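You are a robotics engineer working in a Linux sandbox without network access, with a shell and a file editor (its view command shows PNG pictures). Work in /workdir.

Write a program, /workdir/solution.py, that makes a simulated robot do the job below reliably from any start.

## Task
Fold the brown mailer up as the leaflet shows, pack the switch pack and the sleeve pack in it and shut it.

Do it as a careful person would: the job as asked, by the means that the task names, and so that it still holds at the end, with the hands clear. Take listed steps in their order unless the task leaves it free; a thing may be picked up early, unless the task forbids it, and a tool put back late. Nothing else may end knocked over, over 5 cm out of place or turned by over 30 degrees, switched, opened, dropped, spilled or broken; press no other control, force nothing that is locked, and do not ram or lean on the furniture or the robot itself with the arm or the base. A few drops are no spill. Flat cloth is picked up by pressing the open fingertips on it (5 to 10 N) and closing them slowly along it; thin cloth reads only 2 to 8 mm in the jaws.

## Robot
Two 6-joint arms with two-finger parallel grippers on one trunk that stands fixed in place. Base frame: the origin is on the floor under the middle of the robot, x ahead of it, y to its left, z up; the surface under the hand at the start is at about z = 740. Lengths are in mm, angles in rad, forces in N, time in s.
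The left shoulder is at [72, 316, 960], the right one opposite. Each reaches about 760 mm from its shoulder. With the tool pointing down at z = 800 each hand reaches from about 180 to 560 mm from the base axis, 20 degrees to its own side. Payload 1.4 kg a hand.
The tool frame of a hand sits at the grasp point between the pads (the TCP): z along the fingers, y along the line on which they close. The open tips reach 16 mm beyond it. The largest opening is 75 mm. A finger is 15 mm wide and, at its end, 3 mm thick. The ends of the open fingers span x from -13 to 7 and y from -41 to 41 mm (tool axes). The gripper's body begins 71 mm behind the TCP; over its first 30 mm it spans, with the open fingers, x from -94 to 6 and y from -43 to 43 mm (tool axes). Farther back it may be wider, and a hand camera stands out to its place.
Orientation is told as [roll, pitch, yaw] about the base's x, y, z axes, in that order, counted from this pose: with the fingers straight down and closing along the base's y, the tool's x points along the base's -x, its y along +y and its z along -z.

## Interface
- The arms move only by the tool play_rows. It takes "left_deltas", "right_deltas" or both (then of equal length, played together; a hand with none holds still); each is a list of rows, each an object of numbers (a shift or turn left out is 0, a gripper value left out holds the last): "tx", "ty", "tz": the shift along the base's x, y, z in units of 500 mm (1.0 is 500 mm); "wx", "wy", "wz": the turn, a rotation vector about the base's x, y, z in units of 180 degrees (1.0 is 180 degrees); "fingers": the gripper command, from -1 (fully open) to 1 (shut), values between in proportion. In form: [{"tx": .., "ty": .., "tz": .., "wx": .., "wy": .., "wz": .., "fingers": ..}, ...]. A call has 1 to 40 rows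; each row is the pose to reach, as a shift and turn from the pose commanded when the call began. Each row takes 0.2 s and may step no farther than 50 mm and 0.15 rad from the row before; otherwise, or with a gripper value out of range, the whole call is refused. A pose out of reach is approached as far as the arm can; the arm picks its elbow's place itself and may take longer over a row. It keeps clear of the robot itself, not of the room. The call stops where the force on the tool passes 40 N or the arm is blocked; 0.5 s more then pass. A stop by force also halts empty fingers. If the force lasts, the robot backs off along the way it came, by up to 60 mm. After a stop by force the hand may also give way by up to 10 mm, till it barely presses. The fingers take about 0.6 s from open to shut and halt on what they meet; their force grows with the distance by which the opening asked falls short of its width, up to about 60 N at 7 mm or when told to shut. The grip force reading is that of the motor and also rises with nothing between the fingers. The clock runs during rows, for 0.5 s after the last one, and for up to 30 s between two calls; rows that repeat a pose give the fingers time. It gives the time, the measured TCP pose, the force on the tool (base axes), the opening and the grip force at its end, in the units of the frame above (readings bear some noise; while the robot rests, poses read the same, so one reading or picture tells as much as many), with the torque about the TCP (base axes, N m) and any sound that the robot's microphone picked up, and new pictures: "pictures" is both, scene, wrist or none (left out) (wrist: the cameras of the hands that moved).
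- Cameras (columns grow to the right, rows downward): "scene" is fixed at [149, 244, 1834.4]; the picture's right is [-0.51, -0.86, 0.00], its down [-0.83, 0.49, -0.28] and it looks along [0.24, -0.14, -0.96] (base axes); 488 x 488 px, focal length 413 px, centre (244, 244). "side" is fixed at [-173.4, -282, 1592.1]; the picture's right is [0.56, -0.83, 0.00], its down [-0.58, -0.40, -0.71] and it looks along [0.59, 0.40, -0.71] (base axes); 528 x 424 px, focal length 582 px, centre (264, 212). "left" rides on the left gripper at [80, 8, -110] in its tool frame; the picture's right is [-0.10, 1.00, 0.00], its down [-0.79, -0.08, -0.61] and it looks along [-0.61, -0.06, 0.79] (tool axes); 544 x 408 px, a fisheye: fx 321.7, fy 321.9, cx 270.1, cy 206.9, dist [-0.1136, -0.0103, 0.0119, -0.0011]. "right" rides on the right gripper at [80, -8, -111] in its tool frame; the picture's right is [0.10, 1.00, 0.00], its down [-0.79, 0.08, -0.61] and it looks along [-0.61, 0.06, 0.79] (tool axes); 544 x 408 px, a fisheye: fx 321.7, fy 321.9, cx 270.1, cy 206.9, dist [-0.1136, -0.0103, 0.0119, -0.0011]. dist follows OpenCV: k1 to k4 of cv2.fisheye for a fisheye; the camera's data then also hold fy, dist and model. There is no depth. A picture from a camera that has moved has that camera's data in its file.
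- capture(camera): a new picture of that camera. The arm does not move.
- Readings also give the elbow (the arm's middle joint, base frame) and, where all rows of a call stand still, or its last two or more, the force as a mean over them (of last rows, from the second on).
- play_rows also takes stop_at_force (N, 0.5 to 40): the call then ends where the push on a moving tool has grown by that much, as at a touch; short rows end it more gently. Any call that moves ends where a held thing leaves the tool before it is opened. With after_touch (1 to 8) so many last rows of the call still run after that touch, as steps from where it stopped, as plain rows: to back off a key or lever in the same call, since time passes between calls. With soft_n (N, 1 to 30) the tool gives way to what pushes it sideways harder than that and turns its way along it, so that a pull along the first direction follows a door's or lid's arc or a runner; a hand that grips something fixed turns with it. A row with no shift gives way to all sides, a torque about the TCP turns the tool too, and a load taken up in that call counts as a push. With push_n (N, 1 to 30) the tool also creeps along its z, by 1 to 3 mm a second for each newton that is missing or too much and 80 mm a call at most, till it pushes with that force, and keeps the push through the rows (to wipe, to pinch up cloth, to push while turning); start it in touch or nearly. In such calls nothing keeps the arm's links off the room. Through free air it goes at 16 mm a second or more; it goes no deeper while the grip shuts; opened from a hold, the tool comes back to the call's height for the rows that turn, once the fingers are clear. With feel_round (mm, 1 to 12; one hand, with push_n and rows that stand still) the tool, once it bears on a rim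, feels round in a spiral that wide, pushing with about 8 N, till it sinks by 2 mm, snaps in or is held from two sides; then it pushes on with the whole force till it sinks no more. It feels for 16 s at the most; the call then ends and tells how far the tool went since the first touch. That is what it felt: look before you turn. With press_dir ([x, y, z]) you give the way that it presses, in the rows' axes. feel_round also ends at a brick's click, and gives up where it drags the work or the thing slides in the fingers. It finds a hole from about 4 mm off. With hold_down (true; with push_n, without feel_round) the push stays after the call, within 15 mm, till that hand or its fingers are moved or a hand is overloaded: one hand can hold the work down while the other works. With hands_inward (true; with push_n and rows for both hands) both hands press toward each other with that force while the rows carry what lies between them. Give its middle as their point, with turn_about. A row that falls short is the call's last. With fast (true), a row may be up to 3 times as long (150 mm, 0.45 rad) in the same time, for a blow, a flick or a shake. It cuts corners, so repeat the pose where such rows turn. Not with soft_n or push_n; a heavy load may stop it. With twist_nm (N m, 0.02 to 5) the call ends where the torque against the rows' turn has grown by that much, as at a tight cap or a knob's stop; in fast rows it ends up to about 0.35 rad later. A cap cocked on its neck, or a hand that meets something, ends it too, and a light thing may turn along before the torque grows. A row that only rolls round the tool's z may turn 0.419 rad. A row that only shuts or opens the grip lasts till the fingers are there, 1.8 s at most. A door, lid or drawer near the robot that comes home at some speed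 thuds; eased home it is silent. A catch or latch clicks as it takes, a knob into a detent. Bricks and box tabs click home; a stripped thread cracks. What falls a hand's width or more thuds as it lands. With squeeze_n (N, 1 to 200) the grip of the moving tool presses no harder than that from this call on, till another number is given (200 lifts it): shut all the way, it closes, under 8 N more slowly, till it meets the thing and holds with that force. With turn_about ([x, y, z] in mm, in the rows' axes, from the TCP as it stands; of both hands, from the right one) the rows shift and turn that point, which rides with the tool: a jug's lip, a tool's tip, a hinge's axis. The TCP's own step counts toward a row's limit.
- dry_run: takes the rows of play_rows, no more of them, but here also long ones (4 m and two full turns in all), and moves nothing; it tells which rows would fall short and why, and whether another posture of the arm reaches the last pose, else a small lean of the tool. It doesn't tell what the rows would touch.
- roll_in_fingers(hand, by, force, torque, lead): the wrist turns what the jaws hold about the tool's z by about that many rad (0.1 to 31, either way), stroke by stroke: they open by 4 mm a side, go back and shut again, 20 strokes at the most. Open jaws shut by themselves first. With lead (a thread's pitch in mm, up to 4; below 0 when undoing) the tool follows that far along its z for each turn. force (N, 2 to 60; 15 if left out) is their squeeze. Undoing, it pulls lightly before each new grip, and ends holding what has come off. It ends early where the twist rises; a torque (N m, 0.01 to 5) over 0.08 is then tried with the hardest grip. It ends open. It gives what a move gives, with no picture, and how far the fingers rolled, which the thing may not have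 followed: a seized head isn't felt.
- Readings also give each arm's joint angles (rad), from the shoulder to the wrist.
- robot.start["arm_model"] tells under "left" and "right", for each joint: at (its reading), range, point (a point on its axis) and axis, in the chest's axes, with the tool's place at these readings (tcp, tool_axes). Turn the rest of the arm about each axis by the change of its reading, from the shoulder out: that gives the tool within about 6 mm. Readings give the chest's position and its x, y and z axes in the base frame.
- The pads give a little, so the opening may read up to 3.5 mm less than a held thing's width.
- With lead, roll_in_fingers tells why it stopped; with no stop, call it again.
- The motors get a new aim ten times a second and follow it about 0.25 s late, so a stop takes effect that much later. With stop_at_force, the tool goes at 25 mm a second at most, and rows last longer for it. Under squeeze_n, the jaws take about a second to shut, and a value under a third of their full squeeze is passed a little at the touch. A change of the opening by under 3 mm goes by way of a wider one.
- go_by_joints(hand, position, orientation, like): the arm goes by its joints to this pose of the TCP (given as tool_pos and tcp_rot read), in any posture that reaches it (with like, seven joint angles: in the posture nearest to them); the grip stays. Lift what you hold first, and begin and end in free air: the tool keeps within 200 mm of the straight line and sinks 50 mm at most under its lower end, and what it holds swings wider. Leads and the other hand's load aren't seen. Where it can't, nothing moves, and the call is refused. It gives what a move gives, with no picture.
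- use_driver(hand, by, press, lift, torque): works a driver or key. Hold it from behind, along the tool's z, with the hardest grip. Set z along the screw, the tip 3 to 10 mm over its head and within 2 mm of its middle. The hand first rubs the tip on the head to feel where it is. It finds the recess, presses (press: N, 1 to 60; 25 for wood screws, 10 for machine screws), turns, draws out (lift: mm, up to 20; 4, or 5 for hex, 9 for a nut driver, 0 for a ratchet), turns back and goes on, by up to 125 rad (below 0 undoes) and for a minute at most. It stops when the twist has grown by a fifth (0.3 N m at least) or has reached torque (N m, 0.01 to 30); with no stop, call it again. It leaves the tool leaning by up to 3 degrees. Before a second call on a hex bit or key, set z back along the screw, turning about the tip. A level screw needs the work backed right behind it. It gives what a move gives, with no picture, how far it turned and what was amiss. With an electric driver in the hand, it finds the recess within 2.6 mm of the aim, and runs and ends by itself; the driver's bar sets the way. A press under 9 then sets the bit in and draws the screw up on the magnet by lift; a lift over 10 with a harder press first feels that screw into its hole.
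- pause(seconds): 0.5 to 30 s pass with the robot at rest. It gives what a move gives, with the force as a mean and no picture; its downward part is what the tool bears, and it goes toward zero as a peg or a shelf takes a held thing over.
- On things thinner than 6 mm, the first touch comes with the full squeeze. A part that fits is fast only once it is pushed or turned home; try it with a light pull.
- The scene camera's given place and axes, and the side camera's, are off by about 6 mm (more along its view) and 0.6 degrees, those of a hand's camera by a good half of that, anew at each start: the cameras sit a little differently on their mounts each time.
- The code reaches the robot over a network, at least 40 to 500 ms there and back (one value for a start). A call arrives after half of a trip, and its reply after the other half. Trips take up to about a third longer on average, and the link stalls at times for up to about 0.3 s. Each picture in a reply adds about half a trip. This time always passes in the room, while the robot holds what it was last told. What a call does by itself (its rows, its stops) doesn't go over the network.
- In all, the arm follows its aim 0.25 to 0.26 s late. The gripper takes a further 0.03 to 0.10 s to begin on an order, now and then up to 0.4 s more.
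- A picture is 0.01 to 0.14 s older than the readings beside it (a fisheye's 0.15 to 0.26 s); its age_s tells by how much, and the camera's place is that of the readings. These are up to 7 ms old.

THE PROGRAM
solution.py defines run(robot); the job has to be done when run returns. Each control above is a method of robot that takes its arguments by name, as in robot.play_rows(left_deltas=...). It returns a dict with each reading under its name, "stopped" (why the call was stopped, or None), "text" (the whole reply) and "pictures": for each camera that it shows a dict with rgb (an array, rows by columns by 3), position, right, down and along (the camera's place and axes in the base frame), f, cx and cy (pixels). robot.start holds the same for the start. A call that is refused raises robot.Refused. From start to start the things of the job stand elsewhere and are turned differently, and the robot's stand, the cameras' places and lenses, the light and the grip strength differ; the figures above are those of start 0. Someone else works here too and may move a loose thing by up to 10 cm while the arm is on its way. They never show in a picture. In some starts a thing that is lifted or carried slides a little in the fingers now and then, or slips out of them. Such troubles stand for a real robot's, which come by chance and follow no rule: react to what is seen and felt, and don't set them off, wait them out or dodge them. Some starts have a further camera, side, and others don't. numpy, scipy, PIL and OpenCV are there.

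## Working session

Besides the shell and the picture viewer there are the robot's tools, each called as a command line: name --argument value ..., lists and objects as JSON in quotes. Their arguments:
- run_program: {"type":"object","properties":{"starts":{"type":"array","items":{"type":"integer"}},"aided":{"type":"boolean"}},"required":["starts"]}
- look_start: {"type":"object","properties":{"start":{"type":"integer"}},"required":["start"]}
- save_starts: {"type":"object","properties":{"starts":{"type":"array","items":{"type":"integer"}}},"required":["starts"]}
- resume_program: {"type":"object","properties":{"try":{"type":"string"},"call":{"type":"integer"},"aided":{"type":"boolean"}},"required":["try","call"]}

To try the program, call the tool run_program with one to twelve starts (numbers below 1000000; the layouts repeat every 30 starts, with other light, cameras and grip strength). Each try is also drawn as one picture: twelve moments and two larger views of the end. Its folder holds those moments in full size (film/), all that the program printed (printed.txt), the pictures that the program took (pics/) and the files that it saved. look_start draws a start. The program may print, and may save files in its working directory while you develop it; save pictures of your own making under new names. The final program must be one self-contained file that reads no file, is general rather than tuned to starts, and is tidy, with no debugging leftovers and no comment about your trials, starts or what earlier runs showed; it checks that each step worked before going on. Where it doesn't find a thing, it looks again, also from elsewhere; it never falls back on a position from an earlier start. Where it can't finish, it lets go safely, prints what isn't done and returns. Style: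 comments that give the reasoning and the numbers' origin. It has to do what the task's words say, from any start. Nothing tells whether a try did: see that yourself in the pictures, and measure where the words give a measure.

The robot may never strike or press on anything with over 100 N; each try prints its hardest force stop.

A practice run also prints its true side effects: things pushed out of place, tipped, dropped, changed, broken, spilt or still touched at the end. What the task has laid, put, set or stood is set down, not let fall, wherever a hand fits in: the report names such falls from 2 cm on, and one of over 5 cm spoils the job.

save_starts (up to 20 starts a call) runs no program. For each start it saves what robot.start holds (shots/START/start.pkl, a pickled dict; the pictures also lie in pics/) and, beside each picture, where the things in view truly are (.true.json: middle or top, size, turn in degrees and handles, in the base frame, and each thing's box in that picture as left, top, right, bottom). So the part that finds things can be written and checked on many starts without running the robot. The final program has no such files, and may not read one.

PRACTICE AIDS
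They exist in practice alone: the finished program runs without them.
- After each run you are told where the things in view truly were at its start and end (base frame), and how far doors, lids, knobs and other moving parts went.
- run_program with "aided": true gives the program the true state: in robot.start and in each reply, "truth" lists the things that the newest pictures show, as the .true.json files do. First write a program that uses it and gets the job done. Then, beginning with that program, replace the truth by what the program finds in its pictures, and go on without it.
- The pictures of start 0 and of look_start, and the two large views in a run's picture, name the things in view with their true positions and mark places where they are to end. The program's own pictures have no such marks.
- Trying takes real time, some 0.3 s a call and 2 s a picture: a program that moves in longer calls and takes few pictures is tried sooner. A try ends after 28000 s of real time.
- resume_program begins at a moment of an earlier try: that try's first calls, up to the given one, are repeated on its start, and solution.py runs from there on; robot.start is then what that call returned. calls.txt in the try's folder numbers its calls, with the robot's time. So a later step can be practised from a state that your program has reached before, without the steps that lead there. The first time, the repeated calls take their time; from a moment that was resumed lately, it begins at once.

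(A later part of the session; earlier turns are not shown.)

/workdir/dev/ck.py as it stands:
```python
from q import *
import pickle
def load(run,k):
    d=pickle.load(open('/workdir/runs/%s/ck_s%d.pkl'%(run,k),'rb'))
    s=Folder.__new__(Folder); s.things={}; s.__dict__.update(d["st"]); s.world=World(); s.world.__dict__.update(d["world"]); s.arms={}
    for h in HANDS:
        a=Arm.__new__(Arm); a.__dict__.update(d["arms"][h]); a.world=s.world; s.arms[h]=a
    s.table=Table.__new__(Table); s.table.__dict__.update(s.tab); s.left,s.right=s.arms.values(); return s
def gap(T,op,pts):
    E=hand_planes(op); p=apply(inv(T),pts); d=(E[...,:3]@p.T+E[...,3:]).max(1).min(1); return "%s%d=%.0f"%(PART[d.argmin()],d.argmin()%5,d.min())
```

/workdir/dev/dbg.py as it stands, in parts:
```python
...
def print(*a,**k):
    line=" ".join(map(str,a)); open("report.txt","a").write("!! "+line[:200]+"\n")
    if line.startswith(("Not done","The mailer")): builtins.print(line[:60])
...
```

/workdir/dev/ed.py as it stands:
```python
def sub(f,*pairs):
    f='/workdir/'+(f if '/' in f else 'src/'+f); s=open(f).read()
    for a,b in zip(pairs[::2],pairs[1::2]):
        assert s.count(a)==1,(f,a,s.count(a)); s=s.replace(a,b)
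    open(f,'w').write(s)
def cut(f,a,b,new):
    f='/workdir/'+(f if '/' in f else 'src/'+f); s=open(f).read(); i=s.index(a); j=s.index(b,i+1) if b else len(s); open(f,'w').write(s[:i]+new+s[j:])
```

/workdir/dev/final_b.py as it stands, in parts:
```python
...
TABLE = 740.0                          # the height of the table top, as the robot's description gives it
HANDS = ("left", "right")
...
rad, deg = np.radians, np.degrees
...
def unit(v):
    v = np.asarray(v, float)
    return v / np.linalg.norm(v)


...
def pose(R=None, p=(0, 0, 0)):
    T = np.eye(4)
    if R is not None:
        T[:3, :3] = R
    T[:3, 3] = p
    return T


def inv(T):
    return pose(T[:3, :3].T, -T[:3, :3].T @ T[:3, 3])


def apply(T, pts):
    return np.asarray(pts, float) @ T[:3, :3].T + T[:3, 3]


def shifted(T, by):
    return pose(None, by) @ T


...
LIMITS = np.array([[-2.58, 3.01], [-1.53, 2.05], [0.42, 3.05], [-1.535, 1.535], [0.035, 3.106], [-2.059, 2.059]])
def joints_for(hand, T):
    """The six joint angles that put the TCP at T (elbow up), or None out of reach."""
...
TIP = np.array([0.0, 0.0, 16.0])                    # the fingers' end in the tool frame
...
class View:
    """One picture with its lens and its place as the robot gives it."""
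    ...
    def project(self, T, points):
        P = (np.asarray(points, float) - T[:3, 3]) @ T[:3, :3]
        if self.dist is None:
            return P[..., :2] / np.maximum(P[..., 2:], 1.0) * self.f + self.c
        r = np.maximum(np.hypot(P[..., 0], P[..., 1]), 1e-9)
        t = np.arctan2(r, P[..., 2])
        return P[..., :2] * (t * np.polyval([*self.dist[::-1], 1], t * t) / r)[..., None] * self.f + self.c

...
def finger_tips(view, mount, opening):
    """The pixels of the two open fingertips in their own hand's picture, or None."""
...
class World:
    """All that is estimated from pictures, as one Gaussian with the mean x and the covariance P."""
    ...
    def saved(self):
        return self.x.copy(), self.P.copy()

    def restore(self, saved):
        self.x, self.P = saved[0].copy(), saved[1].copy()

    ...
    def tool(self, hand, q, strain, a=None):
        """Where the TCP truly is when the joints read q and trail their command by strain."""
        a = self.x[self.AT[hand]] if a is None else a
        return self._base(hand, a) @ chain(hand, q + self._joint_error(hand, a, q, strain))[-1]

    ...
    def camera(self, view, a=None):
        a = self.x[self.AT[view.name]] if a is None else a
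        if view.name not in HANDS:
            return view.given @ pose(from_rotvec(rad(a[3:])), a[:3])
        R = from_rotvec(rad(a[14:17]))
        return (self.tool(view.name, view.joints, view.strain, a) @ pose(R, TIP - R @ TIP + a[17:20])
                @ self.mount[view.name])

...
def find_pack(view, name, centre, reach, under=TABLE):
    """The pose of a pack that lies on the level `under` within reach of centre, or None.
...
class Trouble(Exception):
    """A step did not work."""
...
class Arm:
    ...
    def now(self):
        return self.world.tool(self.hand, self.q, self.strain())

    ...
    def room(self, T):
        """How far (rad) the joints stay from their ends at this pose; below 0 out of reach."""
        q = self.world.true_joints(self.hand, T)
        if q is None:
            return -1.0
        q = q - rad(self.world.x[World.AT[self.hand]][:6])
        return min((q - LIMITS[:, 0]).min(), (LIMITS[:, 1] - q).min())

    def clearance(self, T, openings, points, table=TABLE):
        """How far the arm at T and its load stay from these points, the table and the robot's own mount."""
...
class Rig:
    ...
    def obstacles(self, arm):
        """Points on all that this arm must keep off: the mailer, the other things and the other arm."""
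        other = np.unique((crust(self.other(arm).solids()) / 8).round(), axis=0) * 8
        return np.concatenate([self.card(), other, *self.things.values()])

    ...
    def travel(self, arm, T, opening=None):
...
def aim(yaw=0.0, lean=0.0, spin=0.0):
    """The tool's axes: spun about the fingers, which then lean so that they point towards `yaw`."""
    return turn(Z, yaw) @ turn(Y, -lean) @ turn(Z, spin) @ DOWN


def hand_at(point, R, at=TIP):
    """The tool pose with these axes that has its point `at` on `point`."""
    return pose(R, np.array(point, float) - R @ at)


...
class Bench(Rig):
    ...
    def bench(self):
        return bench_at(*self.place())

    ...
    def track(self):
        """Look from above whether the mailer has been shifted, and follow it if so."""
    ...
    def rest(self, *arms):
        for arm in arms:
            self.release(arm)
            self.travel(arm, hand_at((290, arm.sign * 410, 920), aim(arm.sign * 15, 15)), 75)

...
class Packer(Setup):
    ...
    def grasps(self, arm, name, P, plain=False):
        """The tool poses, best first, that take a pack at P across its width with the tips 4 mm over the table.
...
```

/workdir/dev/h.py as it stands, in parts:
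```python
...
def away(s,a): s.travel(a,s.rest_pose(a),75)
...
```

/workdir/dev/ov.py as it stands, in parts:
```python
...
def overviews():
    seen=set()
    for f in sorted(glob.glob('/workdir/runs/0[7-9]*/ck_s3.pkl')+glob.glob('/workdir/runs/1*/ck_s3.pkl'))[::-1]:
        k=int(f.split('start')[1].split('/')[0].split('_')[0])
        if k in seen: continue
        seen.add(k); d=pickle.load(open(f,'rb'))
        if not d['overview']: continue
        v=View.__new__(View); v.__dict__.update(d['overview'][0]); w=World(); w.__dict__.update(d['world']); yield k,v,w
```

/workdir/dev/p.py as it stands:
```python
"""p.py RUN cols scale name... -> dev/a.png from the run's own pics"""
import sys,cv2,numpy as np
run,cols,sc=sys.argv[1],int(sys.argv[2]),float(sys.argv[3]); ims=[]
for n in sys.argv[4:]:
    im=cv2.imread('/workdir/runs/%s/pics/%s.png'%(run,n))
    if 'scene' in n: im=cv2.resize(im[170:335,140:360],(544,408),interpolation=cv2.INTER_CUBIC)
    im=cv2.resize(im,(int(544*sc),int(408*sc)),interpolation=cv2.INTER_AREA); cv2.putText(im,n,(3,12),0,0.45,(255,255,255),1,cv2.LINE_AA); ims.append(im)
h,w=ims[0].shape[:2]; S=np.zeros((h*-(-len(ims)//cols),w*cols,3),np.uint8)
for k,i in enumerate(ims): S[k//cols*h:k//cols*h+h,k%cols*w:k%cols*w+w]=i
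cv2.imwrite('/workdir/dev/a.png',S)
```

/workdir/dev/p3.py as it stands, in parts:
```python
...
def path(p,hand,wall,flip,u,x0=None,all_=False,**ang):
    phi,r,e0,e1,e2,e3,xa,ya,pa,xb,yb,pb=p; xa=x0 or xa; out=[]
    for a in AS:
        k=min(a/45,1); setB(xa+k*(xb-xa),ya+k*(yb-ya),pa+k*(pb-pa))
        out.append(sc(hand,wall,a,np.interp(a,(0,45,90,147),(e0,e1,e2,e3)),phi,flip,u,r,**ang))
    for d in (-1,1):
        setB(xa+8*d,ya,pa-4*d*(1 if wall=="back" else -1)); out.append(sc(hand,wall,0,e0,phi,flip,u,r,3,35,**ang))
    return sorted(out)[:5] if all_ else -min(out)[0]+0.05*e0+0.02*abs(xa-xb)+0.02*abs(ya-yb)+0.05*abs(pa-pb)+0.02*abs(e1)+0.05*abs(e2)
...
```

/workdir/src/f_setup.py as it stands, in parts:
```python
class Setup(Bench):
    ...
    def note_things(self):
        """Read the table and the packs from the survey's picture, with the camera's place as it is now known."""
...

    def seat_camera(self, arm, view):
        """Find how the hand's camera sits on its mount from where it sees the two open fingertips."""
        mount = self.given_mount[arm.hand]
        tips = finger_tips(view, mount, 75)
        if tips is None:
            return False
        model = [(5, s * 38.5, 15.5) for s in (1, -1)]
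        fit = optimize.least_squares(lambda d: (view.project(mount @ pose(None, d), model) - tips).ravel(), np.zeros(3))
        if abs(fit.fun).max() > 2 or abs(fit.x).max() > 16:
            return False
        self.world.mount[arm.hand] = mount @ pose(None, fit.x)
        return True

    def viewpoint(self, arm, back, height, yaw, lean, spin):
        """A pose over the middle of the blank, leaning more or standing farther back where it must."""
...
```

```bash
cd /workdir; grep -E '^ *(8[6-9]|9[0-9]) l' runs/102_start145/joints.txt | cut -d'|' -f1,6,7,8; ls runs/102_start145/pics | grep png | sed -n '1,60p' | tr '\n' ' '; cd dev; python3 - <<'E'
from ck import *
for r in ['102_start145']+[os.path.basename(p) for p in sorted(glob.glob('/workdir/runs/100_*'))]:
    s=load(r,5); w=s.world
    print(r, *[ (h[0], w.x[World.AT[h]].round(1), (inv(s.given_mount[h])@w.mount[h])[:3,3].round(1)) for h in ('left',)])
E
```

```text
 89 l 18 | F   0.00   0.00   0.00 | felt   4.70  -1.20  -1.20 | miss  -0.13   0.19  -1.18 
 91 l 40 | F   0.00   0.00   0.00 | felt  -0.20   0.80  -0.20 | miss  21.38 -13.45 -26.36 
 92 l 10 | F   0.00   0.00   0.00 | felt   2.90  -1.10  -0.20 | miss  -0.24  -1.40   0.90 
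 94 l  3 | F   0.00   0.00   0.00 | felt   3.50  -2.30  -0.70 | miss  -0.28   0.15  -0.86 
 96 l 40 | F   0.00   0.00   0.00 | felt  -4.60   2.70  -0.20 | miss  22.23 -15.32 -26.03 
 97 l 10 | F   0.00   0.00   0.00 | felt   2.50  -1.40  -0.90 | miss  -0.04  -2.25   0.97 
 99 l  4 | F   0.00   0.00   0.00 | felt   2.40  -1.80  -0.60 | miss  -0.67  -0.47   0.09 
000_left.png 000_right.png 000_scene.png 000_side.png 001_scene.png 005_scene.png 009_scene.png 010_left.png 012_scene.png 013_left.png 015_scene.png 016_left.png 018_scene.png 019_left.png 020_scene.png 021_left.png 023_scene.png 024_left.png 030_scene.png 031_right.png 033_scene.png 034_right.png 036_scene.png 037_right.png 039_scene.png 040_right.png 041_scene.png 042_right.png 045_scene.png 046_right.png 050_scene.png 054_right.png 072_scene.png 074_scene.png 078_scene.png 081_scene.png 082_left.png 083_right.png 086_scene.png 088_scene.png 089_left.png 090_right.png 093_scene.png 095_scene.png 096_left.png 097_right.png 099_scene.png 102_left.png 106_left.png 108_left.png 112_left.png 114_left.png 118_left.png 120_left.png 124_left.png 129_scene.png 130_left.png 131_right.png 132_scene.png 134_scene.png 102_start145 ('l', array([-0.5,  0.7, -1.2,  0.5, -2.9, -1.8,  0.6,  1.2,  0.4,  0.2,  0.4,  2.6, -0. , -0.7,  0.2,  0.2, -0.1, -0.5,  0.1,  0.2]), array([-1.4,  3.7, -7.6]))
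100_start105 ('l', array([ 0.1, -1.7,  1.2, -2.1,  0.7,  1.3, -0.3, -0.6, -0.1, -0.7, -1.7, -2.1, -0. ,  0.4, -0.4, -0.4,  0. ,  0.4, -0. , -0.2]), array([ 0.6, -0.3, -1.4]))
100_start108 ('l', array([-0.8, -0.4,  0.4,  2.2, -1.2, -1.1,  0.4, -0.8,  0.6,  4.9, -1.5, -2.7,  0. ,  0.3, -0. ,  0. , -0.1,  0.2,  0.1, -0.1]), array([-3.5,  2. , -1.3]))
100_start111 ('l', array([ 0.3,  0. , -0.7,  3.4,  2.2,  1.4,  0.4, -0.7, -0.3,  0.6,  0. , -0.6,  0. ,  0.1, -0.1,  0.1,  0.1,  0.1, -0.1,  0. ]), array([ 2.1, -1.7,  8.5]))
100_start112 ('l', array([ 0.2, -2. ,  3.3, -3.7,  0.4,  0.6, -0.8, -2.2, -0. ,  0.8, -5.5, -5.3,  0. ,  0.8, -0.2, -0.2, -0.2,  0.6,  0.2, -0.3]), array([-2.2,  0. ,  7.9]))
100_start113 ('l', array([ 0.2, -0.9,  0.8, -0.9,  2.9, -0.2,  0.1, -0.6, -0.2,  1.4, -0.7, -0.4, -0. ,  0.4, -0.2,  0.1, -0. ,  0.2,  0. , -0.1]), array([0. , 0.5, 0. ]))
100_start114 ('l', array([-0.5, -0.7,  0.7,  0.6, -1. , -5.3,  0. , -0.6,  0.4,  2.9, -2.3, -1.4, -0. ,  0.2, -0.2, -0.2, -0. ,  0.2,  0.1, -0.1]), array([-1. ,  1.8, -0.5]))
100_start115 ('l', array([-0.4, -1. ,  1.6,  0.9, -3.7, -0.9,  0.2, -1.2,  0.4,  2.5, -0.8, -3.1,  0. ,  0.4, -0.3, -0.1,  0.1,  0.4, -0. , -0.1]), array([-2.2, -0.9,  2.7]))
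100_start116 ('l', array([-0.1, -1. ,  1.4, -1.8, -3.2,  2.2,  0.1, -1.3,  0.3, -3.7, -2.7, -2.6, -0. ,  0.5, -0.1,  0.1,  0. ,  0.3, -0. , -0.1]), array([1.7, 3.7, 5.4]))
100_start130 ('l', array([-0.3, -0.4,  0.3,  0.7, -0.9,  1.2,  0.3, -0.5,  0.2,  2.4,  1. , -0.4, -0. ,  0.1, -0. ,  0.2, -0.1,  0.1,  0. , -0.1]), array([-0.8, -0.6,  2.7]))
100_start131 ('l', array([-0.1, -0.6,  0.8,  2.2, -0.5, -2.7,  0.3, -0.9,  0. ,  9.4, -0.1, -2.3,  0. ,  0.2, -0.1, -0.4,  0.1,  0.3, -0.1, -0.1]), array([ 1.3, -0.4, -5.1]))
100_start132 ('l', array([ 0. , -0.3, -0.2,  5.3,  1.6, -2.4,  0. , -0.6,  0. ,  8.7,  2.5, -6.8, -0. ,  0.3, -0.2, -0.2,  0. ,  0.7,  0. , -0.2]), array([ 0.4, -2.9, -1.2]))
100_start133 ('l', array([-0.1, -0.9,  1.1, -1.4, -1.3, -0.5,  0.1, -1.1,  0.1,  0.5, -1. , -1.9,  0. ,  0.4, -0. , -0.4,  0.1,  0.3, -0.1, -0.1]), array([-0.3,  3. ,  4. ]))
```

```bash
cd /workdir; sed -n '/^class World/,/def scan/p' src/c_world.py; sed -n '/^def finger_tips/,/^class\|^def [a-eg-z]/p' src/c_world.py src/b_model.py | head -40
```

```text
class World:
    """All that is estimated from pictures, as one Gaussian with the mean x and the covariance P."""
    # The spreads before any picture follow the errors that the robot's description names. An arm has six joint
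    # offsets, the turn and shift of its base, its backlash and flex, and the turn and shift of its camera.
    ARM = np.r_[1.0, 1.2, 1.2, 2.2, 2.2, 2.8, [0.9] * 3, [5.0] * 3, 0.07, 0.4, [0.3] * 3, [0.25] * 3]
    FIXED = np.r_[6.0, 6.0, 12.0, [0.6] * 3]        # the shift and turn of a fixed camera
    AT = {"left": slice(0, 20), "right": slice(20, 40), "scene": slice(40, 46), "side": slice(46, 52)}
    BOX = ["x", "y", "z", "roll", "pitch", "yaw"] + NAMES[1:]
    INDEX = {name: 52 + i for i, name in enumerate(BOX)}

    def __init__(self):
        spread = np.r_[self.ARM, self.ARM, self.FIXED, self.FIXED, 15, 15, 0.1, 0.03, 0.03, 4, [0.1] * 16]
        self.x, self.P = np.zeros(len(spread)), np.diag(spread ** 2)
        self["z"] = TABLE + HALF
        self.mount = {}     # each hand camera's pose in its tool frame

    def __getitem__(self, name):
        return self.x[self.INDEX[name]]

    def __setitem__(self, name, value):
        self.x[self.INDEX[name]] = value

    def spread(self, name):
        return np.sqrt(self.P[self.INDEX[name], self.INDEX[name]])

    def saved(self):
        return self.x.copy(), self.P.copy()

    def restore(self, saved):
        self.x, self.P = saved[0].copy(), saved[1].copy()

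    def expect(self, **beliefs):
        """Forget what was known of these values: name=(value, spread)."""
        for name, (value, spread) in beliefs.items():
            i = self.INDEX[name]
            self.P[i] = self.P[:, i] = 0
            self.x[i], self.P[i, i] = value, spread ** 2

    def loosen(self, mm=0.0, **spreads):
        for name, spread in {"x": mm, "y": mm, "yaw": mm / 2, **spreads}.items():
            self.P[self.INDEX[name], self.INDEX[name]] += spread ** 2

    def floor(self):
        b = self.x[52:58]
        return pose(turn(Z, b[5]) @ from_rotvec(rad([b[3], b[4], 0])), b[:3])

    def ground(self):
        """The mailer's axes, level, with the origin on the table under the middle of its floor."""
        return pose(turn(Z, self["yaw"]), (self["x"], self["y"], TABLE))

    def panels(self, **angles):
        return frames(self.floor(), {**dict(zip(NAMES[1:], self.x[58:])), **angles})

    def _base(self, hand, a):
        foot, R = np.array([60, 300 * SIGN[hand], 920.0]), from_rotvec(rad(a[6:9]))
        return pose(R, foot - R @ foot + a[9:12])

    @staticmethod
    def _joint_error(hand, a, q, strain):
        """True less read angles: an offset, 0.12 degrees of backlash, and flex of 0.04 or 0.1 degrees for each N m."""
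        torque = weight_torques(hand, chain(hand, q)) + STIFF * strain
        return rad(a[:6] - (0.12 + a[12]) * np.clip(torque / (STIFF * DRAG), -1, 1)
                   - (1 + a[13]) * torque * (0.04, 0.04, 0.04, 0.1, 0.1, 0.1))

    def tool(self, hand, q, strain, a=None):
        """Where the TCP truly is when the joints read q and trail their command by strain."""
        a = self.x[self.AT[hand]] if a is None else a
        return self._base(hand, a) @ chain(hand, q + self._joint_error(hand, a, q, strain))[-1]

    def true_joints(self, hand, T):
        return joints_for(hand, inv(self._base(hand, self.x[self.AT[hand]])) @ T)

    def reading_for(self, hand, q, strain):
        return q - self._joint_error(hand, self.x[self.AT[hand]], q, strain)

    def camera(self, view, a=None):
        a = self.x[self.AT[view.name]] if a is None else a
        if view.name not in HANDS:
            return view.given @ pose(from_rotvec(rad(a[3:])), a[:3])
        R = from_rotvec(rad(a[14:17]))
        return (self.tool(view.name, view.joints, view.strain, a) @ pose(R, TIP - R @ TIP + a[17:20])
                @ self.mount[view.name])

    def _camera_slopes(self, view):
        """Shift and turn (own axes) of the camera for each unit of its parameters and of this picture's jitter."""
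        a, back = self.x[self.AT[view.name]], inv(self.camera(view))
        moved = [back @ self.camera(view, a + 0.01 * e) for e in np.eye(len(a))]
        slopes = np.array([[*D[:3, 3], D[2, 1], D[0, 2], D[1, 0]] for D in moved]).T * 100
        if view.name not in HANDS:
            return slopes, np.diag([0.05] * 3 + [2e-4] * 3)
        loose = 1 + 0.5 * abs(view.strain * STIFF).max()
        return slopes, np.diag([0.35] * 3 + [rad(0.09)] * 3) * loose

    def rim_in(self, view):
        """The rim points that this view shows with no card behind them: their panels, places, pixels,
        outward normals in the picture, and the pixels along those for each mm that they move."""
        panel, crease, T = RIM_PANEL, RIM_NEXT != 255, view.T
        F = np.array(list(self.panels().values()))
        R, eye = F[panel, :3, :3], T[:3, 3]
        p = np.einsum("nij,nj->ni", R, RIM_AT) + F[panel, :3, 3]
        t, face = np.einsum("nij,nj->ni", R, RIM_ALONG), R[:, :, 2]
        k = np.cross(t, p - eye)
        far, across = np.linalg.norm(p - eye, axis=1), np.linalg.norm(k, axis=1)
        k *= (np.sign((k * np.cross(t, face)).sum(1)) / np.maximum(across, 1e-6))[:, None]
        # The outline is drawn by the card's near or far face, or by the round back of a crease.
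        p = p + HALF * np.where(crease[:, None], k, np.sign((k * face).sum(1))[:, None] * face)
        beside = p + k * (2.5 * far / view.f[0])[:, None]
        keep = (across > 0.25 * far) & np.isinf(first_hits(F, eye, beside).min(0))
        uv = view.project(T, p)
        keep &= view.sample(uv[None])[1][0] & ((p - eye) @ T[:3, 2] > 20)
        p, uv = p[keep], uv[keep]
        grad = np.stack([view.project(T, p + 0.01 * e) - uv for e in np.eye(3)], 2) * 100
        along = np.einsum("nij,nj->ni", grad, t[keep])
        normal = np.c_[along[:, 1], -along[:, 0]] / np.linalg.norm(along, axis=1)[:, None]
        normal *= np.sign(np.einsum("ni,nij,nj->n", normal, grad, k[keep]))[:, None]
        return panel[keep], p, uv, normal, np.einsum("ni,nij->nj", normal, grad)

    def shadow(self, view, names, **angles):
        """The pixels that these panels cover."""
        F = self.panels(**angles)
        return view.covered(*(apply(F[name], OUTLINES[name]) for name in names))

    def scan(self, views, names, angles, table):
def finger_tips(view, mount, opening):
    """The pixels of the two open fingertips in their own hand's picture, or None."""
    tips = []
    along, across = np.arange(-45, 30, 0.25), np.arange(-30, 30, 0.25)
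    for s in (1, -1):
        p = np.array([5, s * (opening / 2 + 1), 16.0])
        a, b = view.project(mount, [p, p - 10 * Z])
        d = unit(a - b)
        n = np.array([-d[1], d[0]])
        im = view.sample(a + along[:, None, None] * d + across[None, :, None] * n)[0].mean(2)
        # The finger is the dark blob that comes in at the top of this strip, and ends in a point.
        level = (np.percentile(im[:60], 20) + np.median(im[120:])) / 2
        for _ in range(2):
            blobs = ndimage.label(im < level)[0]
            root = blobs[20][blobs[20] > 0]
            if not len(root):
                return None
            finger = blobs == np.bincount(root).argmax()
            end = np.flatnonzero(finger.any(1)).max()
            if not 50 < end < 280 or finger[end - 16].sum() > 50:
                return None
            middle = np.nonzero(finger[end - 16:])[1].mean()
            level = (im[end - 30, int(middle)] + im[end + 14, int(middle)]) / 2
        tips.append(a + along[end] * d + (across[0] + middle * 0.25) * n)
    return np.array(tips)


def first_hits(F, eye, points):
    """For the rays from eye through points: where (1 is at the point) they meet each panel, else infinity."""
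    R, o = F[:, :3, :3], F[:, :3, 3]
    e = np.einsum("pi,pij->pj", eye - o, R)
    d = (points - eye) @ R
    t = -e[:, 2:] / np.where(abs(d[..., 2]) < 1e-6, 1e-6, d[..., 2])
    inside = panel_at(e[:, None, :2] + t[..., None] * d[..., :2]) == np.arange(len(F))[:, None]
    return np.where(inside & (t > 0), t, np.inf)


class World:
```

```bash
cd /workdir/dev; python3 - <<'E'
from ck import *
import json
s=load('102_start145',5); w=s.world
def pic(run,n):
    d=json.load(open('/workdir/runs/%s/pics/%s.json'%(run,n))); d['rgb']=cv2.imread('/workdir/runs/%s/pics/%s.png'%(run,n))[...,::-1].copy(); return View(n.split('_')[1],d)
ims=[]
for n in ('000_left','010_left','082_left','089_left','096_left','130_left'):
    v=pic('102_start145',n); mount=s.given_mount['left']; tips=finger_tips(v,mount,75)
    if tips is None: print(n,None); continue
    model = [(5, q * 38.5, 15.5) for q in (1, -1)]
    fit = optimize.least_squares(lambda d: (v.project(mount @ pose(None, d), model) - tips).ravel(), np.zeros(3))
    print(n,tips.ravel(),fit.x,abs(fit.fun).max().round(2))
E
python3 p.py 102_start145 3 0.7 010_left 013_left 016_left 019_left 021_left 024_left
```

```text
000_left [352.14 157.73 188.24 173.32] [0.77 1.57 1.54] 1.05
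010_left [351.6  158.23 196.63 169.  ] [-1.35  3.68 -7.58] 0.89
082_left None
089_left None
096_left [380.56 153.84 167.74 154.39] [-0.89  1.36 36.84] 8.41
130_left [355.03 155.7  188.41 173.12] [0.04 1.76 4.2 ] 1.89
```

View /workdir/dev/a.png

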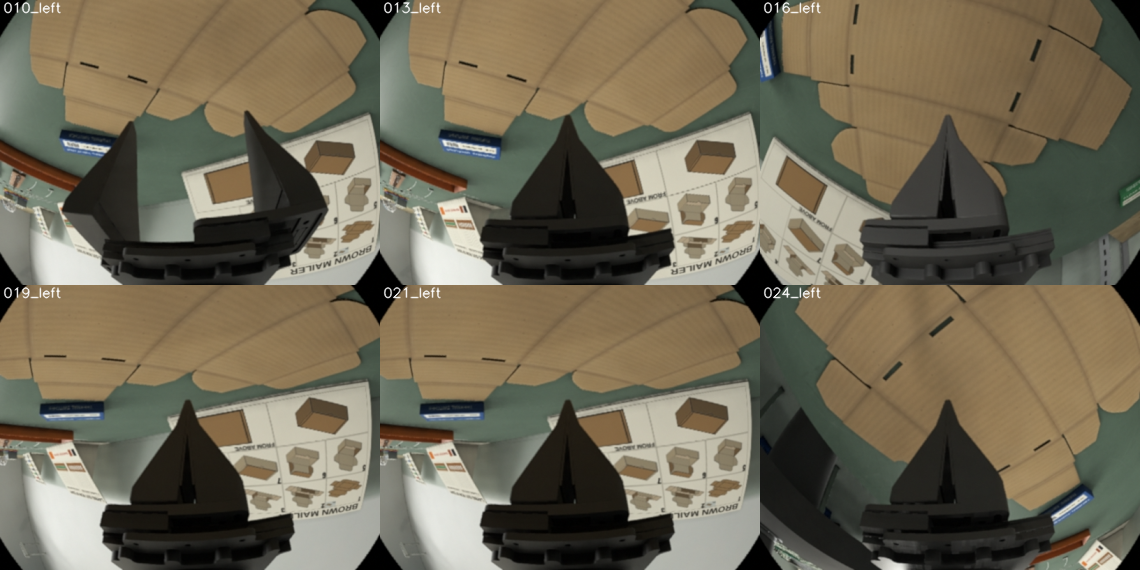

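```bash
cd /workdir/dev; cat > tips.py <<'E'
from ck import *
import json
def pic(f):
    d=json.load(open(f[:-3]+'json')); d['rgb']=cv2.imread(f)[...,::-1].copy(); return View(f.split('_')[-1][:-4],d)
model = [(5, q * 38.5, 15.5) for q in (1, -1)]
def seat(v,mount,tips):
    fit = optimize.least_squares(lambda d: (v.project(mount @ pose(None, d), model) - tips).ravel(), np.zeros(3)); return fit.x,abs(fit.fun).max()
def runs():
    seen=set()
    for f in sorted(glob.glob('/workdir/runs/0[89]*/ck_s3.pkl')+glob.glob('/workdir/runs/1*/ck_s3.pkl'))[::-1]:
        r=f.split('/')[-2]; k=int(r.split('start')[1].split('_')[0])
        if k not in seen and os.path.exists('/workdir/runs/%s/pics/000_left.png'%r) and os.path.exists(f.replace('s3','s1')): seen.add(k); yield r,pickle.load(open(f,'rb'))
E
timeout 560 python3 - <<'E'
from tips import *
out=[]; dup={h:[] for h in HANDS}; allerr=[]; first=[]
for r,d in runs():
    for h in HANDS:
        gm=d['st']['given_mount'][h]; used=(inv(gm)@d['world']['mount'][h])[:3,3]
        fs=sorted(glob.glob('/workdir/runs/%s/pics/*_%s.png'%(r,h)))
        P=[np.array(json.load(open(f[:-3]+'json'))['position']) for f in fs[1:7]]
        dup[h].append([np.linalg.norm(a-b)<8 for a,b in zip(P,P[1:])])
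        X_=[]
        for i,f in enumerate(fs[:60]):
            v=pic(f); t=finger_tips(v,gm,75)
            if t is None: continue
            x,e=seat(v,gm,t)
            if e<2 and abs(x).max()<16: X_.append((i,*x))
        X_=np.array(X_)
        if len(X_)<6: continue
        m=np.median(X_[:,1:],0); out.append((r,h,used-m,len(X_))); allerr+=list(X_[:,1:]-m); first.append(X_[0,1:]-m if X_[0,0]==0 else [99,99,99])
pickle.dump(out,open('/tmp/o.pkl','wb'))
E=np.array([o[2] for o in out]); print(len(E),'used-median: med',np.median(E,0),'p90',np.percentile(abs(E),90,axis=0))
for o in out:
    if abs(o[2]).max()>2: print(o)
A=np.array(allerr); print(len(A),'all p50/90/97',np.percentile(abs(A).max(1),[50,90,97]))
F=abs(np.array(first)).max(1); print('start pic none',(F==99).mean(),'>2',(F>2).mean())
for h in HANDS: print(h,np.mean(dup[h],0),np.bincount(np.sum(dup[h],1)))
E
```

```text
132 used-median: med [-0.04  0.    0.41] p90 [0.4  0.18 2.62]
('100_start133', 'right', array([-0.87,  0.  ,  3.4 ]), 9)
('100_start132', 'right', array([-0.5 , -0.05,  2.35]), 18)
('100_start131', 'right', array([-0.37, -0.03,  2.58]), 14)
('100_start130', 'right', array([-0.36, -0.07,  2.71]), 19)
('100_start112', 'left', array([-0.48, -0.06,  2.85]), 14)
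('100_start105', 'right', array([-0.41,  0.45,  2.74]), 8)
('099_start110', 'right', array([-0.24,  0.11,  2.7 ]), 10)
('099_start106', 'right', array([-0.39,  0.1 ,  2.62]), 18)
('099_start104', 'right', array([-0.43,  0.  ,  2.11]), 17)
('099_start102', 'right', array([-0.46, -0.  ,  2.41]), 15)
('099_start101', 'right', array([-0.19,  0.01,  2.83]), 14)
('084_start84', 'right', array([-0.38,  0.17,  2.92]), 10)
('084_start79', 'right', array([-0.39,  0.01,  2.25]), 18)
('084_start76', 'right', array([-0.17,  0.07,  2.49]), 18)
('083_start91', 'right', array([-0.56, -0.25,  2.8 ]), 11)
('083_start72', 'right', array([-0.52, -0.17,  3.15]), 13)
('083_start70', 'right', array([-0.03,  0.17,  3.85]), 14)
('083_start65', 'right', array([-0.01,  0.09,  3.96]), 11)
('083_start60', 'right', array([-0.23, -0.02,  2.02]), 12)
('081_start59', 'right', array([-0.45,  0.02,  2.62]), 10)
('081_start58', 'right', array([-0.35,  0.08,  2.56]), 13)
('081_start51', 'right', array([ 0.34, -0.02,  5.17]), 10)
('081_start50', 'right', array([-0.4 ,  0.18,  3.1 ]), 13)
('080_start44', 'right', array([-0.18,  0.07,  2.19]), 12)
1752 all p50/90/97 [0.49 2.02 3.54]
start pic none 0.42424242424242425 >2 0.5681818181818182
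left [1. 0. 0. 1. 0.] [ 0  0 68]
right [1.   0.   0.   0.96 0.  ] [ 0  3 65]
```

```bash
cd /workdir/dev; python3 - <<'E'
from tips import *
out=pickle.load(open('/tmp/o.pkl','rb'))
for h in HANDS:
    D=[]
    for r,hh,e,n in out:
        if hh!=h: continue
        for l in open('/workdir/runs/%s/joints.txt'%r):
            p=l.split('|')
            if p[0].split()[1]==h[0] and p[5].split()[3]=='-18.00':
                D.append((e[2],float(p[7].split()[3]))); break
    D=np.array(D); print(h,len(D),'slope',np.polyfit(D[:,0],D[:,1],1),'sd',D[:,1].std().round(2),'| low',D[D[:,0]<1,1].mean().round(2),D[D[:,0]<1,1].std().round(2),'| high',D[D[:,0]>1.8,1].round(1))
s=load('100_start115',3); print(deg(LIMITS).round())
for arm in (s.left,s.right):
  for (back,height,yaw,lean,spin) in ((-20, 90, 0, 25, 0), (0, 60, -50, 40, 30), (30, 70, 0, 10, 70), (-40, 60, 0, 45, 0),(20, 60, 45, 35, -50), (60, 50, 0, 0, -75)):
    g,middle=arm.sign,apply(s.bench(),45*X); away=middle-(60,300*g,TABLE); b=deg(np.arctan2(away[1],away[0]))
    T=hand_at(middle-back*unit(away)+height*Z,aim(b+g*yaw,lean,g*spin)); q=joints_for(arm.hand,T)
    print(arm.tag,yaw,None if q is None else deg(q).round(),round(arm.room(T),2),round(arm.clearance(T,{75},s.obstacles(arm))))
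E
```

```text
left 66 slope [1.75 0.98] sd 1.79 | low 0.5 1.67 | high [6.]
right 66 slope [0.32 0.39] sd 1.5 | low 0.36 1.31 | high [ 3.7  2.3  2.   2.   0.1 -0.5 -0.7  3.   1.5  2.3  2.3  3.  -0.4  2.6  2.9  2.6  1.4  1.   1.3  3.5  3.4  1.6 -1.3 -2.2  2. ]
[[-148.  172.]
 [ -88.  117.]
 [  24.  175.]
 [ -88.   88.]
 [   2.  178.]
 [-118.  118.]]
L 0 [32. 37. 88. 30. 90. -0.] 1.02 87
L -50 [ 21.  39.  96.  22.  56. -24.] 0.99 29
L 0 [26. 36. 93. 41. 89. 64.] 0.83 63
L 0 [ 32.  33. 113. -11.  90.  -0.] 1.1 39
L 45 [ 43.  37. 100.  22. 118.   1.] 0.99 27
L 0 [ 37.  40.  91.  49.  90. -69.] 0.69 50
R 0 [42. 54. 58. 43. 90.  0.] 0.55 87
R -50 [ 33.  53.  70.  33.  56. -22.] 0.77 28
R 0 [37. 52. 65. 53. 89. 65.] 0.61 63
R 0 [42. 45. 90. -1. 90.  0.] 1.13 38
R 45 [ 52.  50.  75.  32. 118.  -1.] 0.87 26
R 0 [ 47.  56.  61.  63.  90. -70.] 0.45 50
```

```bash
cd /workdir/dev; python3 - <<'E'
from tips import *
rows=[]
for r,h in (('100_start133','right'),('081_start51','right'),('100_start130','right'),('100_start115','right')):
    d=pickle.load(open('/workdir/runs/%s/ck_s3.pkl'%r,'rb')); gm=d['st']['given_mount'][h]
    fs=sorted(glob.glob('/workdir/runs/%s/pics/*_%s.png'%(r,h))); row=[]
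    for f in fs[1:60]:
        v=pic(f); t=finger_tips(v,gm,75)
        if t is None: continue
        x,e=seat(v,gm,t)
        if e>2 or abs(x).max()>16: continue
        for p in t[::-1]:
            c=p.round().astype(int); im=cv2.resize(cv2.imread(f)[c[1]-8:c[1]+20,c[0]-14:c[0]+14],None,fx=4,fy=4,interpolation=cv2.INTER_CUBIC)
            im=np.clip(im*1.4,0,255).astype(np.uint8); cv2.circle(im,tuple(((p-c+(14,8))*4).astype(int).tolist()),1,(0,0,255),-1); row.append(im)
        cv2.putText(row[-2],"%s z%.1f"%(f.split('/')[-1][:3],x[2]),(2,12),0,0.4,(0,255,255),1)
        if len(row)==10: break
    rows.append(np.hstack(row))
cv2.imwrite('a.png',np.vstack(rows))
E
```

```text
(no output)
```

View /workdir/dev/a.png

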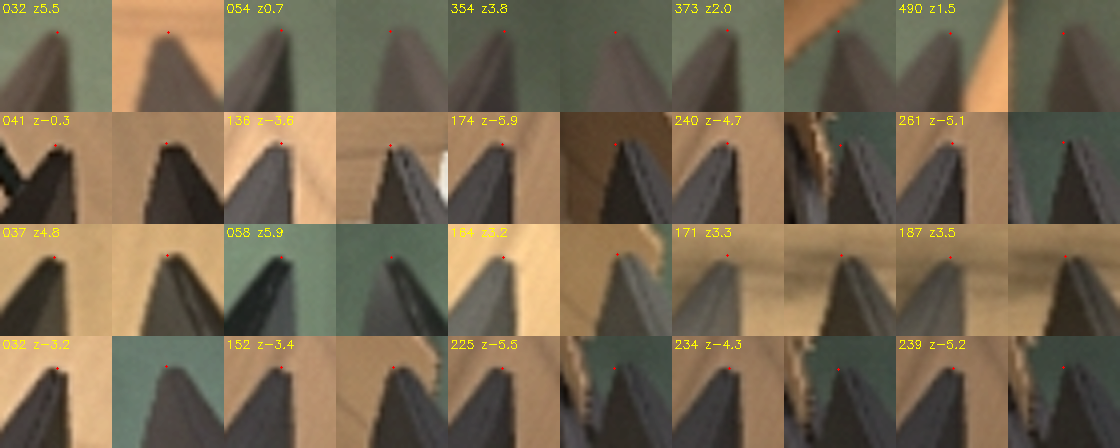

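```bash
cd /workdir/dev; python3 - <<'E'
from ed import *
cut('f_setup.py','    def seat_camera',None,'''    def viewpoint(self, arm, opening, back, height, yaw, lean, spin, at=TIP):
        """Go to a pose over the middle of the blank, leaning more or standing farther back where the arm must."""
        g, middle, points = arm.sign, apply(self.bench(), 45 * X), self.obstacles(arm)
        away = middle - (60, 300 * g, TABLE)
        bearing = deg(np.arctan2(away[1], away[0]))
        for farther, more in itertools.product((0, 25, -25, 50, -50, 80, -80, 120), range(0, 31, 6)):
            T = hand_at(middle - (back + farther) * unit(away) + height * Z,
                        aim(bearing + g * yaw, lean + more, g * spin), at)
            if arm.room(T) > 0.2 and arm.clearance(T, {opening}, points) > 35:
                return self.travel(arm, T, opening)

    def seat_camera(self, arm):
        """Find how the hand's camera sits on its mount from where it sees the open fingertips against the blank.
        An edge behind a tip or light on its face misleads by some pixels, 1 mm each, so three pictures must agree."""
        mount, model, seats = self.given_mount[arm.hand], [(5, s * 38.5, 15.5) for s in (1, -1)], []
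        for back, spin in itertools.product((0, 25, -25), (0, 30, -30, -60)):
            self.viewpoint(arm, 75, back, 0, 0, 5, spin, TIP + 0.7 * (TIP - mount[:3, 3]))
            self.track()
            view = self.view(arm.hand)
            tips = finger_tips(view, mount, 75)
            if tips is None:
                continue
            fit = optimize.least_squares(lambda d: (view.project(mount @ pose(None, d), model) - tips).ravel(), 0 * X)
            if abs(fit.fun).max() < 2:
                seats.append(fit.x)
                agreeing = [seat for seat in seats if abs(seat - np.median(seats, 0)).max() < 1]
                if len(agreeing) >= 3:
                    self.world.mount[arm.hand] = mount @ pose(None, np.mean(agreeing, 0))
                    return
        raise Trouble(f"the {arm.hand} hand's camera does not make out the fingertips")

    def calibrate(self, arm):
        """The joints read up to 4 degrees wrong, which is some 3 cm at the fingers. The blank's outline is known,
        so pictures of it from six postures give these errors, to a millimetre or two at the fingers."""
        w, good = self.world, 0
        postures = ((-20, 90, 0, 25, 0), (0, 60, -50, 40, 30), (30, 70, 0, 10, 70), (-40, 60, 0, 45, 0),
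                    (20, 60, 45, 35, -50), (60, 50, 0, 0, -75))
        self.seat_camera(arm)
        for posture in postures * 2:
            self.viewpoint(arm, 0, *posture)
            self.track()
            before = w.saved()
            if w.fit([self.view(arm.hand)], rounds=12) > 0.7:
                good += 1
            else:
                w.restore(before)
            arm.goal = arm.now()
            if good == len(postures):
                self.measured += 1
                self.note_things()
                return self.rest(arm)
        raise Trouble(f"the {arm.hand} hand's camera does not make out the blank")
''')
E
python3 - <<'E'
from tips import *
import collections
C=collections.Counter(); Q=[]; lay=set()
for r,d in runs():
    k=int(r.split('start')[1].split('_')[0])%30
    if k in lay: continue
    lay.add(k); s=load(r,1)
    for arm in (s.left,s.right):
        at=TIP+0.7*(TIP-s.given_mount[arm.hand][:3,3])
        for i,p in enumerate([(75,0,0,0,5,sp,at) for sp in (0,30,-30,-60)]+[(0,*p) for p in ((-20, 90, 0, 25, 0), (0, 60, -50, 40, 30), (30, 70, 0, 10, 70), (-40, 60, 0, 45, 0),(20, 60, 45, 35, -50), (60, 50, 0, 0, -75))]):
            got=[]; s.travel=lambda a,T,o: got.append(T); s.viewpoint(arm,*p)
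            if not got: C[arm.tag,i,'none']+=1
            elif i<4 and np.linalg.norm(apply(got[0],at)-apply(s.bench(),45*X))>30: C[arm.tag,i,'off']+=1
print(len(lay),C)
E
grep -n -i "block\|stop" ../runs/101_start140/calls.txt | head -3; ls ../runs/101_start140/pics | grep png | sed -n '33,48p' | tr '\n' ' '; sed -n '66,84p' ../runs/101_start140/calls.txt | tr '\n' ';'
```

```text
30 Counter({('L', 0, 'off'): 1, ('L', 1, 'off'): 1, ('R', 1, 'none'): 1})
046_scene.png 047_right.png 050_scene.png 051_right.png 053_scene.png 054_right.png 055_scene.png 056_right.png 059_scene.png 063_right.png 080_scene.png 084_left.png 085_scene.png 089_scene.png 095_scene.png 096_left.png 66 93.2 s play_rows;67 94.4 s play_rows;68 96.2 s play_rows;69 100.5 s play_rows;70 100.5 s capture;71 106.1 s play_rows;72 107.4 s pause;73 107.5 s capture;74 107.7 s capture;75 116.1 s play_rows;76 119.3 s play_rows;77 119.4 s capture;78 128.5 s play_rows;79 133.6 s play_rows;80 139.5 s play_rows;81 139.6 s capture;82 139.9 s capture;83 140.0 s capture;84 140.4 s capture;
```

```bash
cd /workdir/dev; grep -E '^ *(7[0-9]|8[0-2]) l' ../runs/102_start140/joints.txt | cut -d'|' -f1,3,7,8,9 | tr -s ' '; ls ../runs/102_start140/pics | grep png | sed -n '43,47p' | tr '\n' ' '; python3 - <<'E'
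import cv2,numpy as np,glob
def g(r,n,t=None):
    im=cv2.imread('/workdir/runs/%s/pics/%s.png'%(r,n)); im=cv2.resize(im,(int(im.shape[1]*290/im.shape[0]),290),interpolation=cv2.INTER_AREA); cv2.putText(im,n,(3,12),0,.45,(255,255,255),1); return im
cv2.imwrite('a.png',np.hstack([g('101_start140',n) for n in ('080_scene','084_left','085_scene','089_scene')]))
E
```

```text
 72 l 23 | strain 0.17 0.64 -1.13 -1.22 -0.82 -0.63 | felt -3.80 -0.20 -0.10 | miss -9.50 -1.68 -4.37 | q -0.10 1.29 0.52 1.16 1.15 -0.95
 75 l 7 | strain -0.36 0.24 -1.62 2.49 -0.68 -0.39 | felt -1.60 -0.40 -1.10 | miss 5.62 0.16 0.96 | q -0.13 1.15 0.80 0.97 1.14 -0.99
 78 l 4 | strain -0.31 0.40 1.18 -1.35 -0.67 0.47 | felt -3.70 -1.10 0.00 | miss -0.44 -0.17 0.87 | q -0.14 1.18 0.80 0.87 1.00 -0.93
 81 l 2 | strain -0.27 1.01 0.10 -0.15 -0.54 0.37 | felt -4.50 -1.50 1.70 | miss 0.99 -0.29 2.52 | q -0.14 1.20 0.83 0.80 1.00 -0.93
 82 l 3 | strain -0.20 0.81 0.51 -0.63 -0.55 0.30 | felt -3.00 -1.80 1.60 | miss 0.51 1.16 2.12 | q -0.14 1.24 0.84 0.75 1.00 -0.93
090_left.png 094_left.png 112_scene.png 116_scene.png 118_scene.png 
```

View /workdir/dev/a.png

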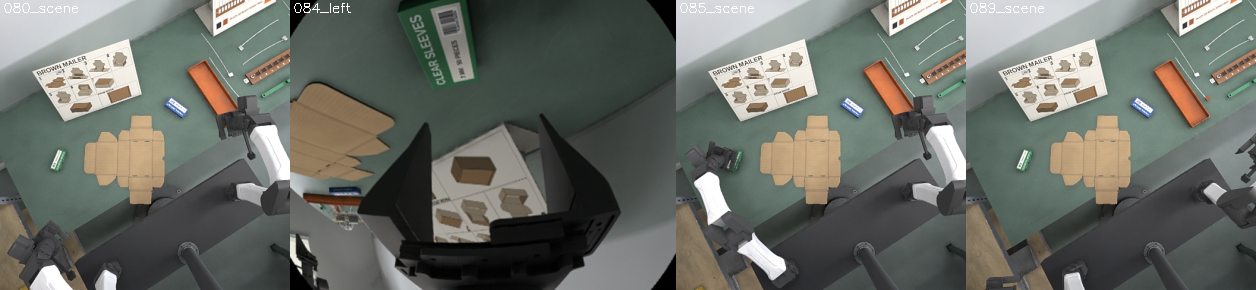

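```bash
cd /workdir/dev; python3 - <<'E'
from tips import *
s=load('102_start140',3); w=s.world
for f in sorted(glob.glob('/workdir/runs/101_start140/pics/*_left.png'))[7:12]:
    v=pic(f); q=joints_for('left',v.given@inv(s.given_mount['left']))
    if q is None: print(f[-12:],'no ik',(v.given@inv(s.given_mount['left']))[:3,3]); continue
    v.joints,v.strain=q,np.zeros(6); v.T=w.camera(v)
    P=find_pack(v,'sleeve pack',np.array([613,317,748.]),60)
    print(f[-12:],deg(q).round(),apply(w.tool('left',q,np.zeros(6)),TIP).round(),None if P is None else P[:3,3])
print(s.packs['sleeve pack'][:3,3]); 
for T in list(s.grasps(s.left,'sleeve pack',s.packs['sleeve pack']))[:6]: print(apply(T,TIP).round(),T[:3,2],round(s.left.room(T),2),round(s.left.room(shifted(T,45*Z)),2))
E
```

```text
026_left.png [37. 46. 73. 42. 90. -1.] [460. -17. 829.] None
028_left.png [37. 46. 73. 42. 90. -1.] [460. -17. 829.] None
031_left.png [32. 45. 78. 53. 89. 64.] [418.  15. 810.] None
084_left.png [ -6.  78.  24.  69.  66. -54.] [620. 304. 772.] None
096_left.png [ 25.   7. 112.  46.  75. -36.] [349. 129. 903.] None
[625.  307.  748.5]
[625. 307. 744.] [ 0.31 -0.39 -0.87] 0.22 0.1
[625. 307. 748.] [ 0.33 -0.18 -0.93] 0.34 0.24
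[625. 307. 744.] [ 0.4  -0.51 -0.77] 0.54 0.49
[607. 331. 744.] [ 0.31 -0.39 -0.87] 0.43 0.36
[625. 307. 748.] [ 0.41 -0.31 -0.86] 0.63 0.57
[607. 331. 748.] [ 0.33 -0.18 -0.93] 0.55 0.48
```

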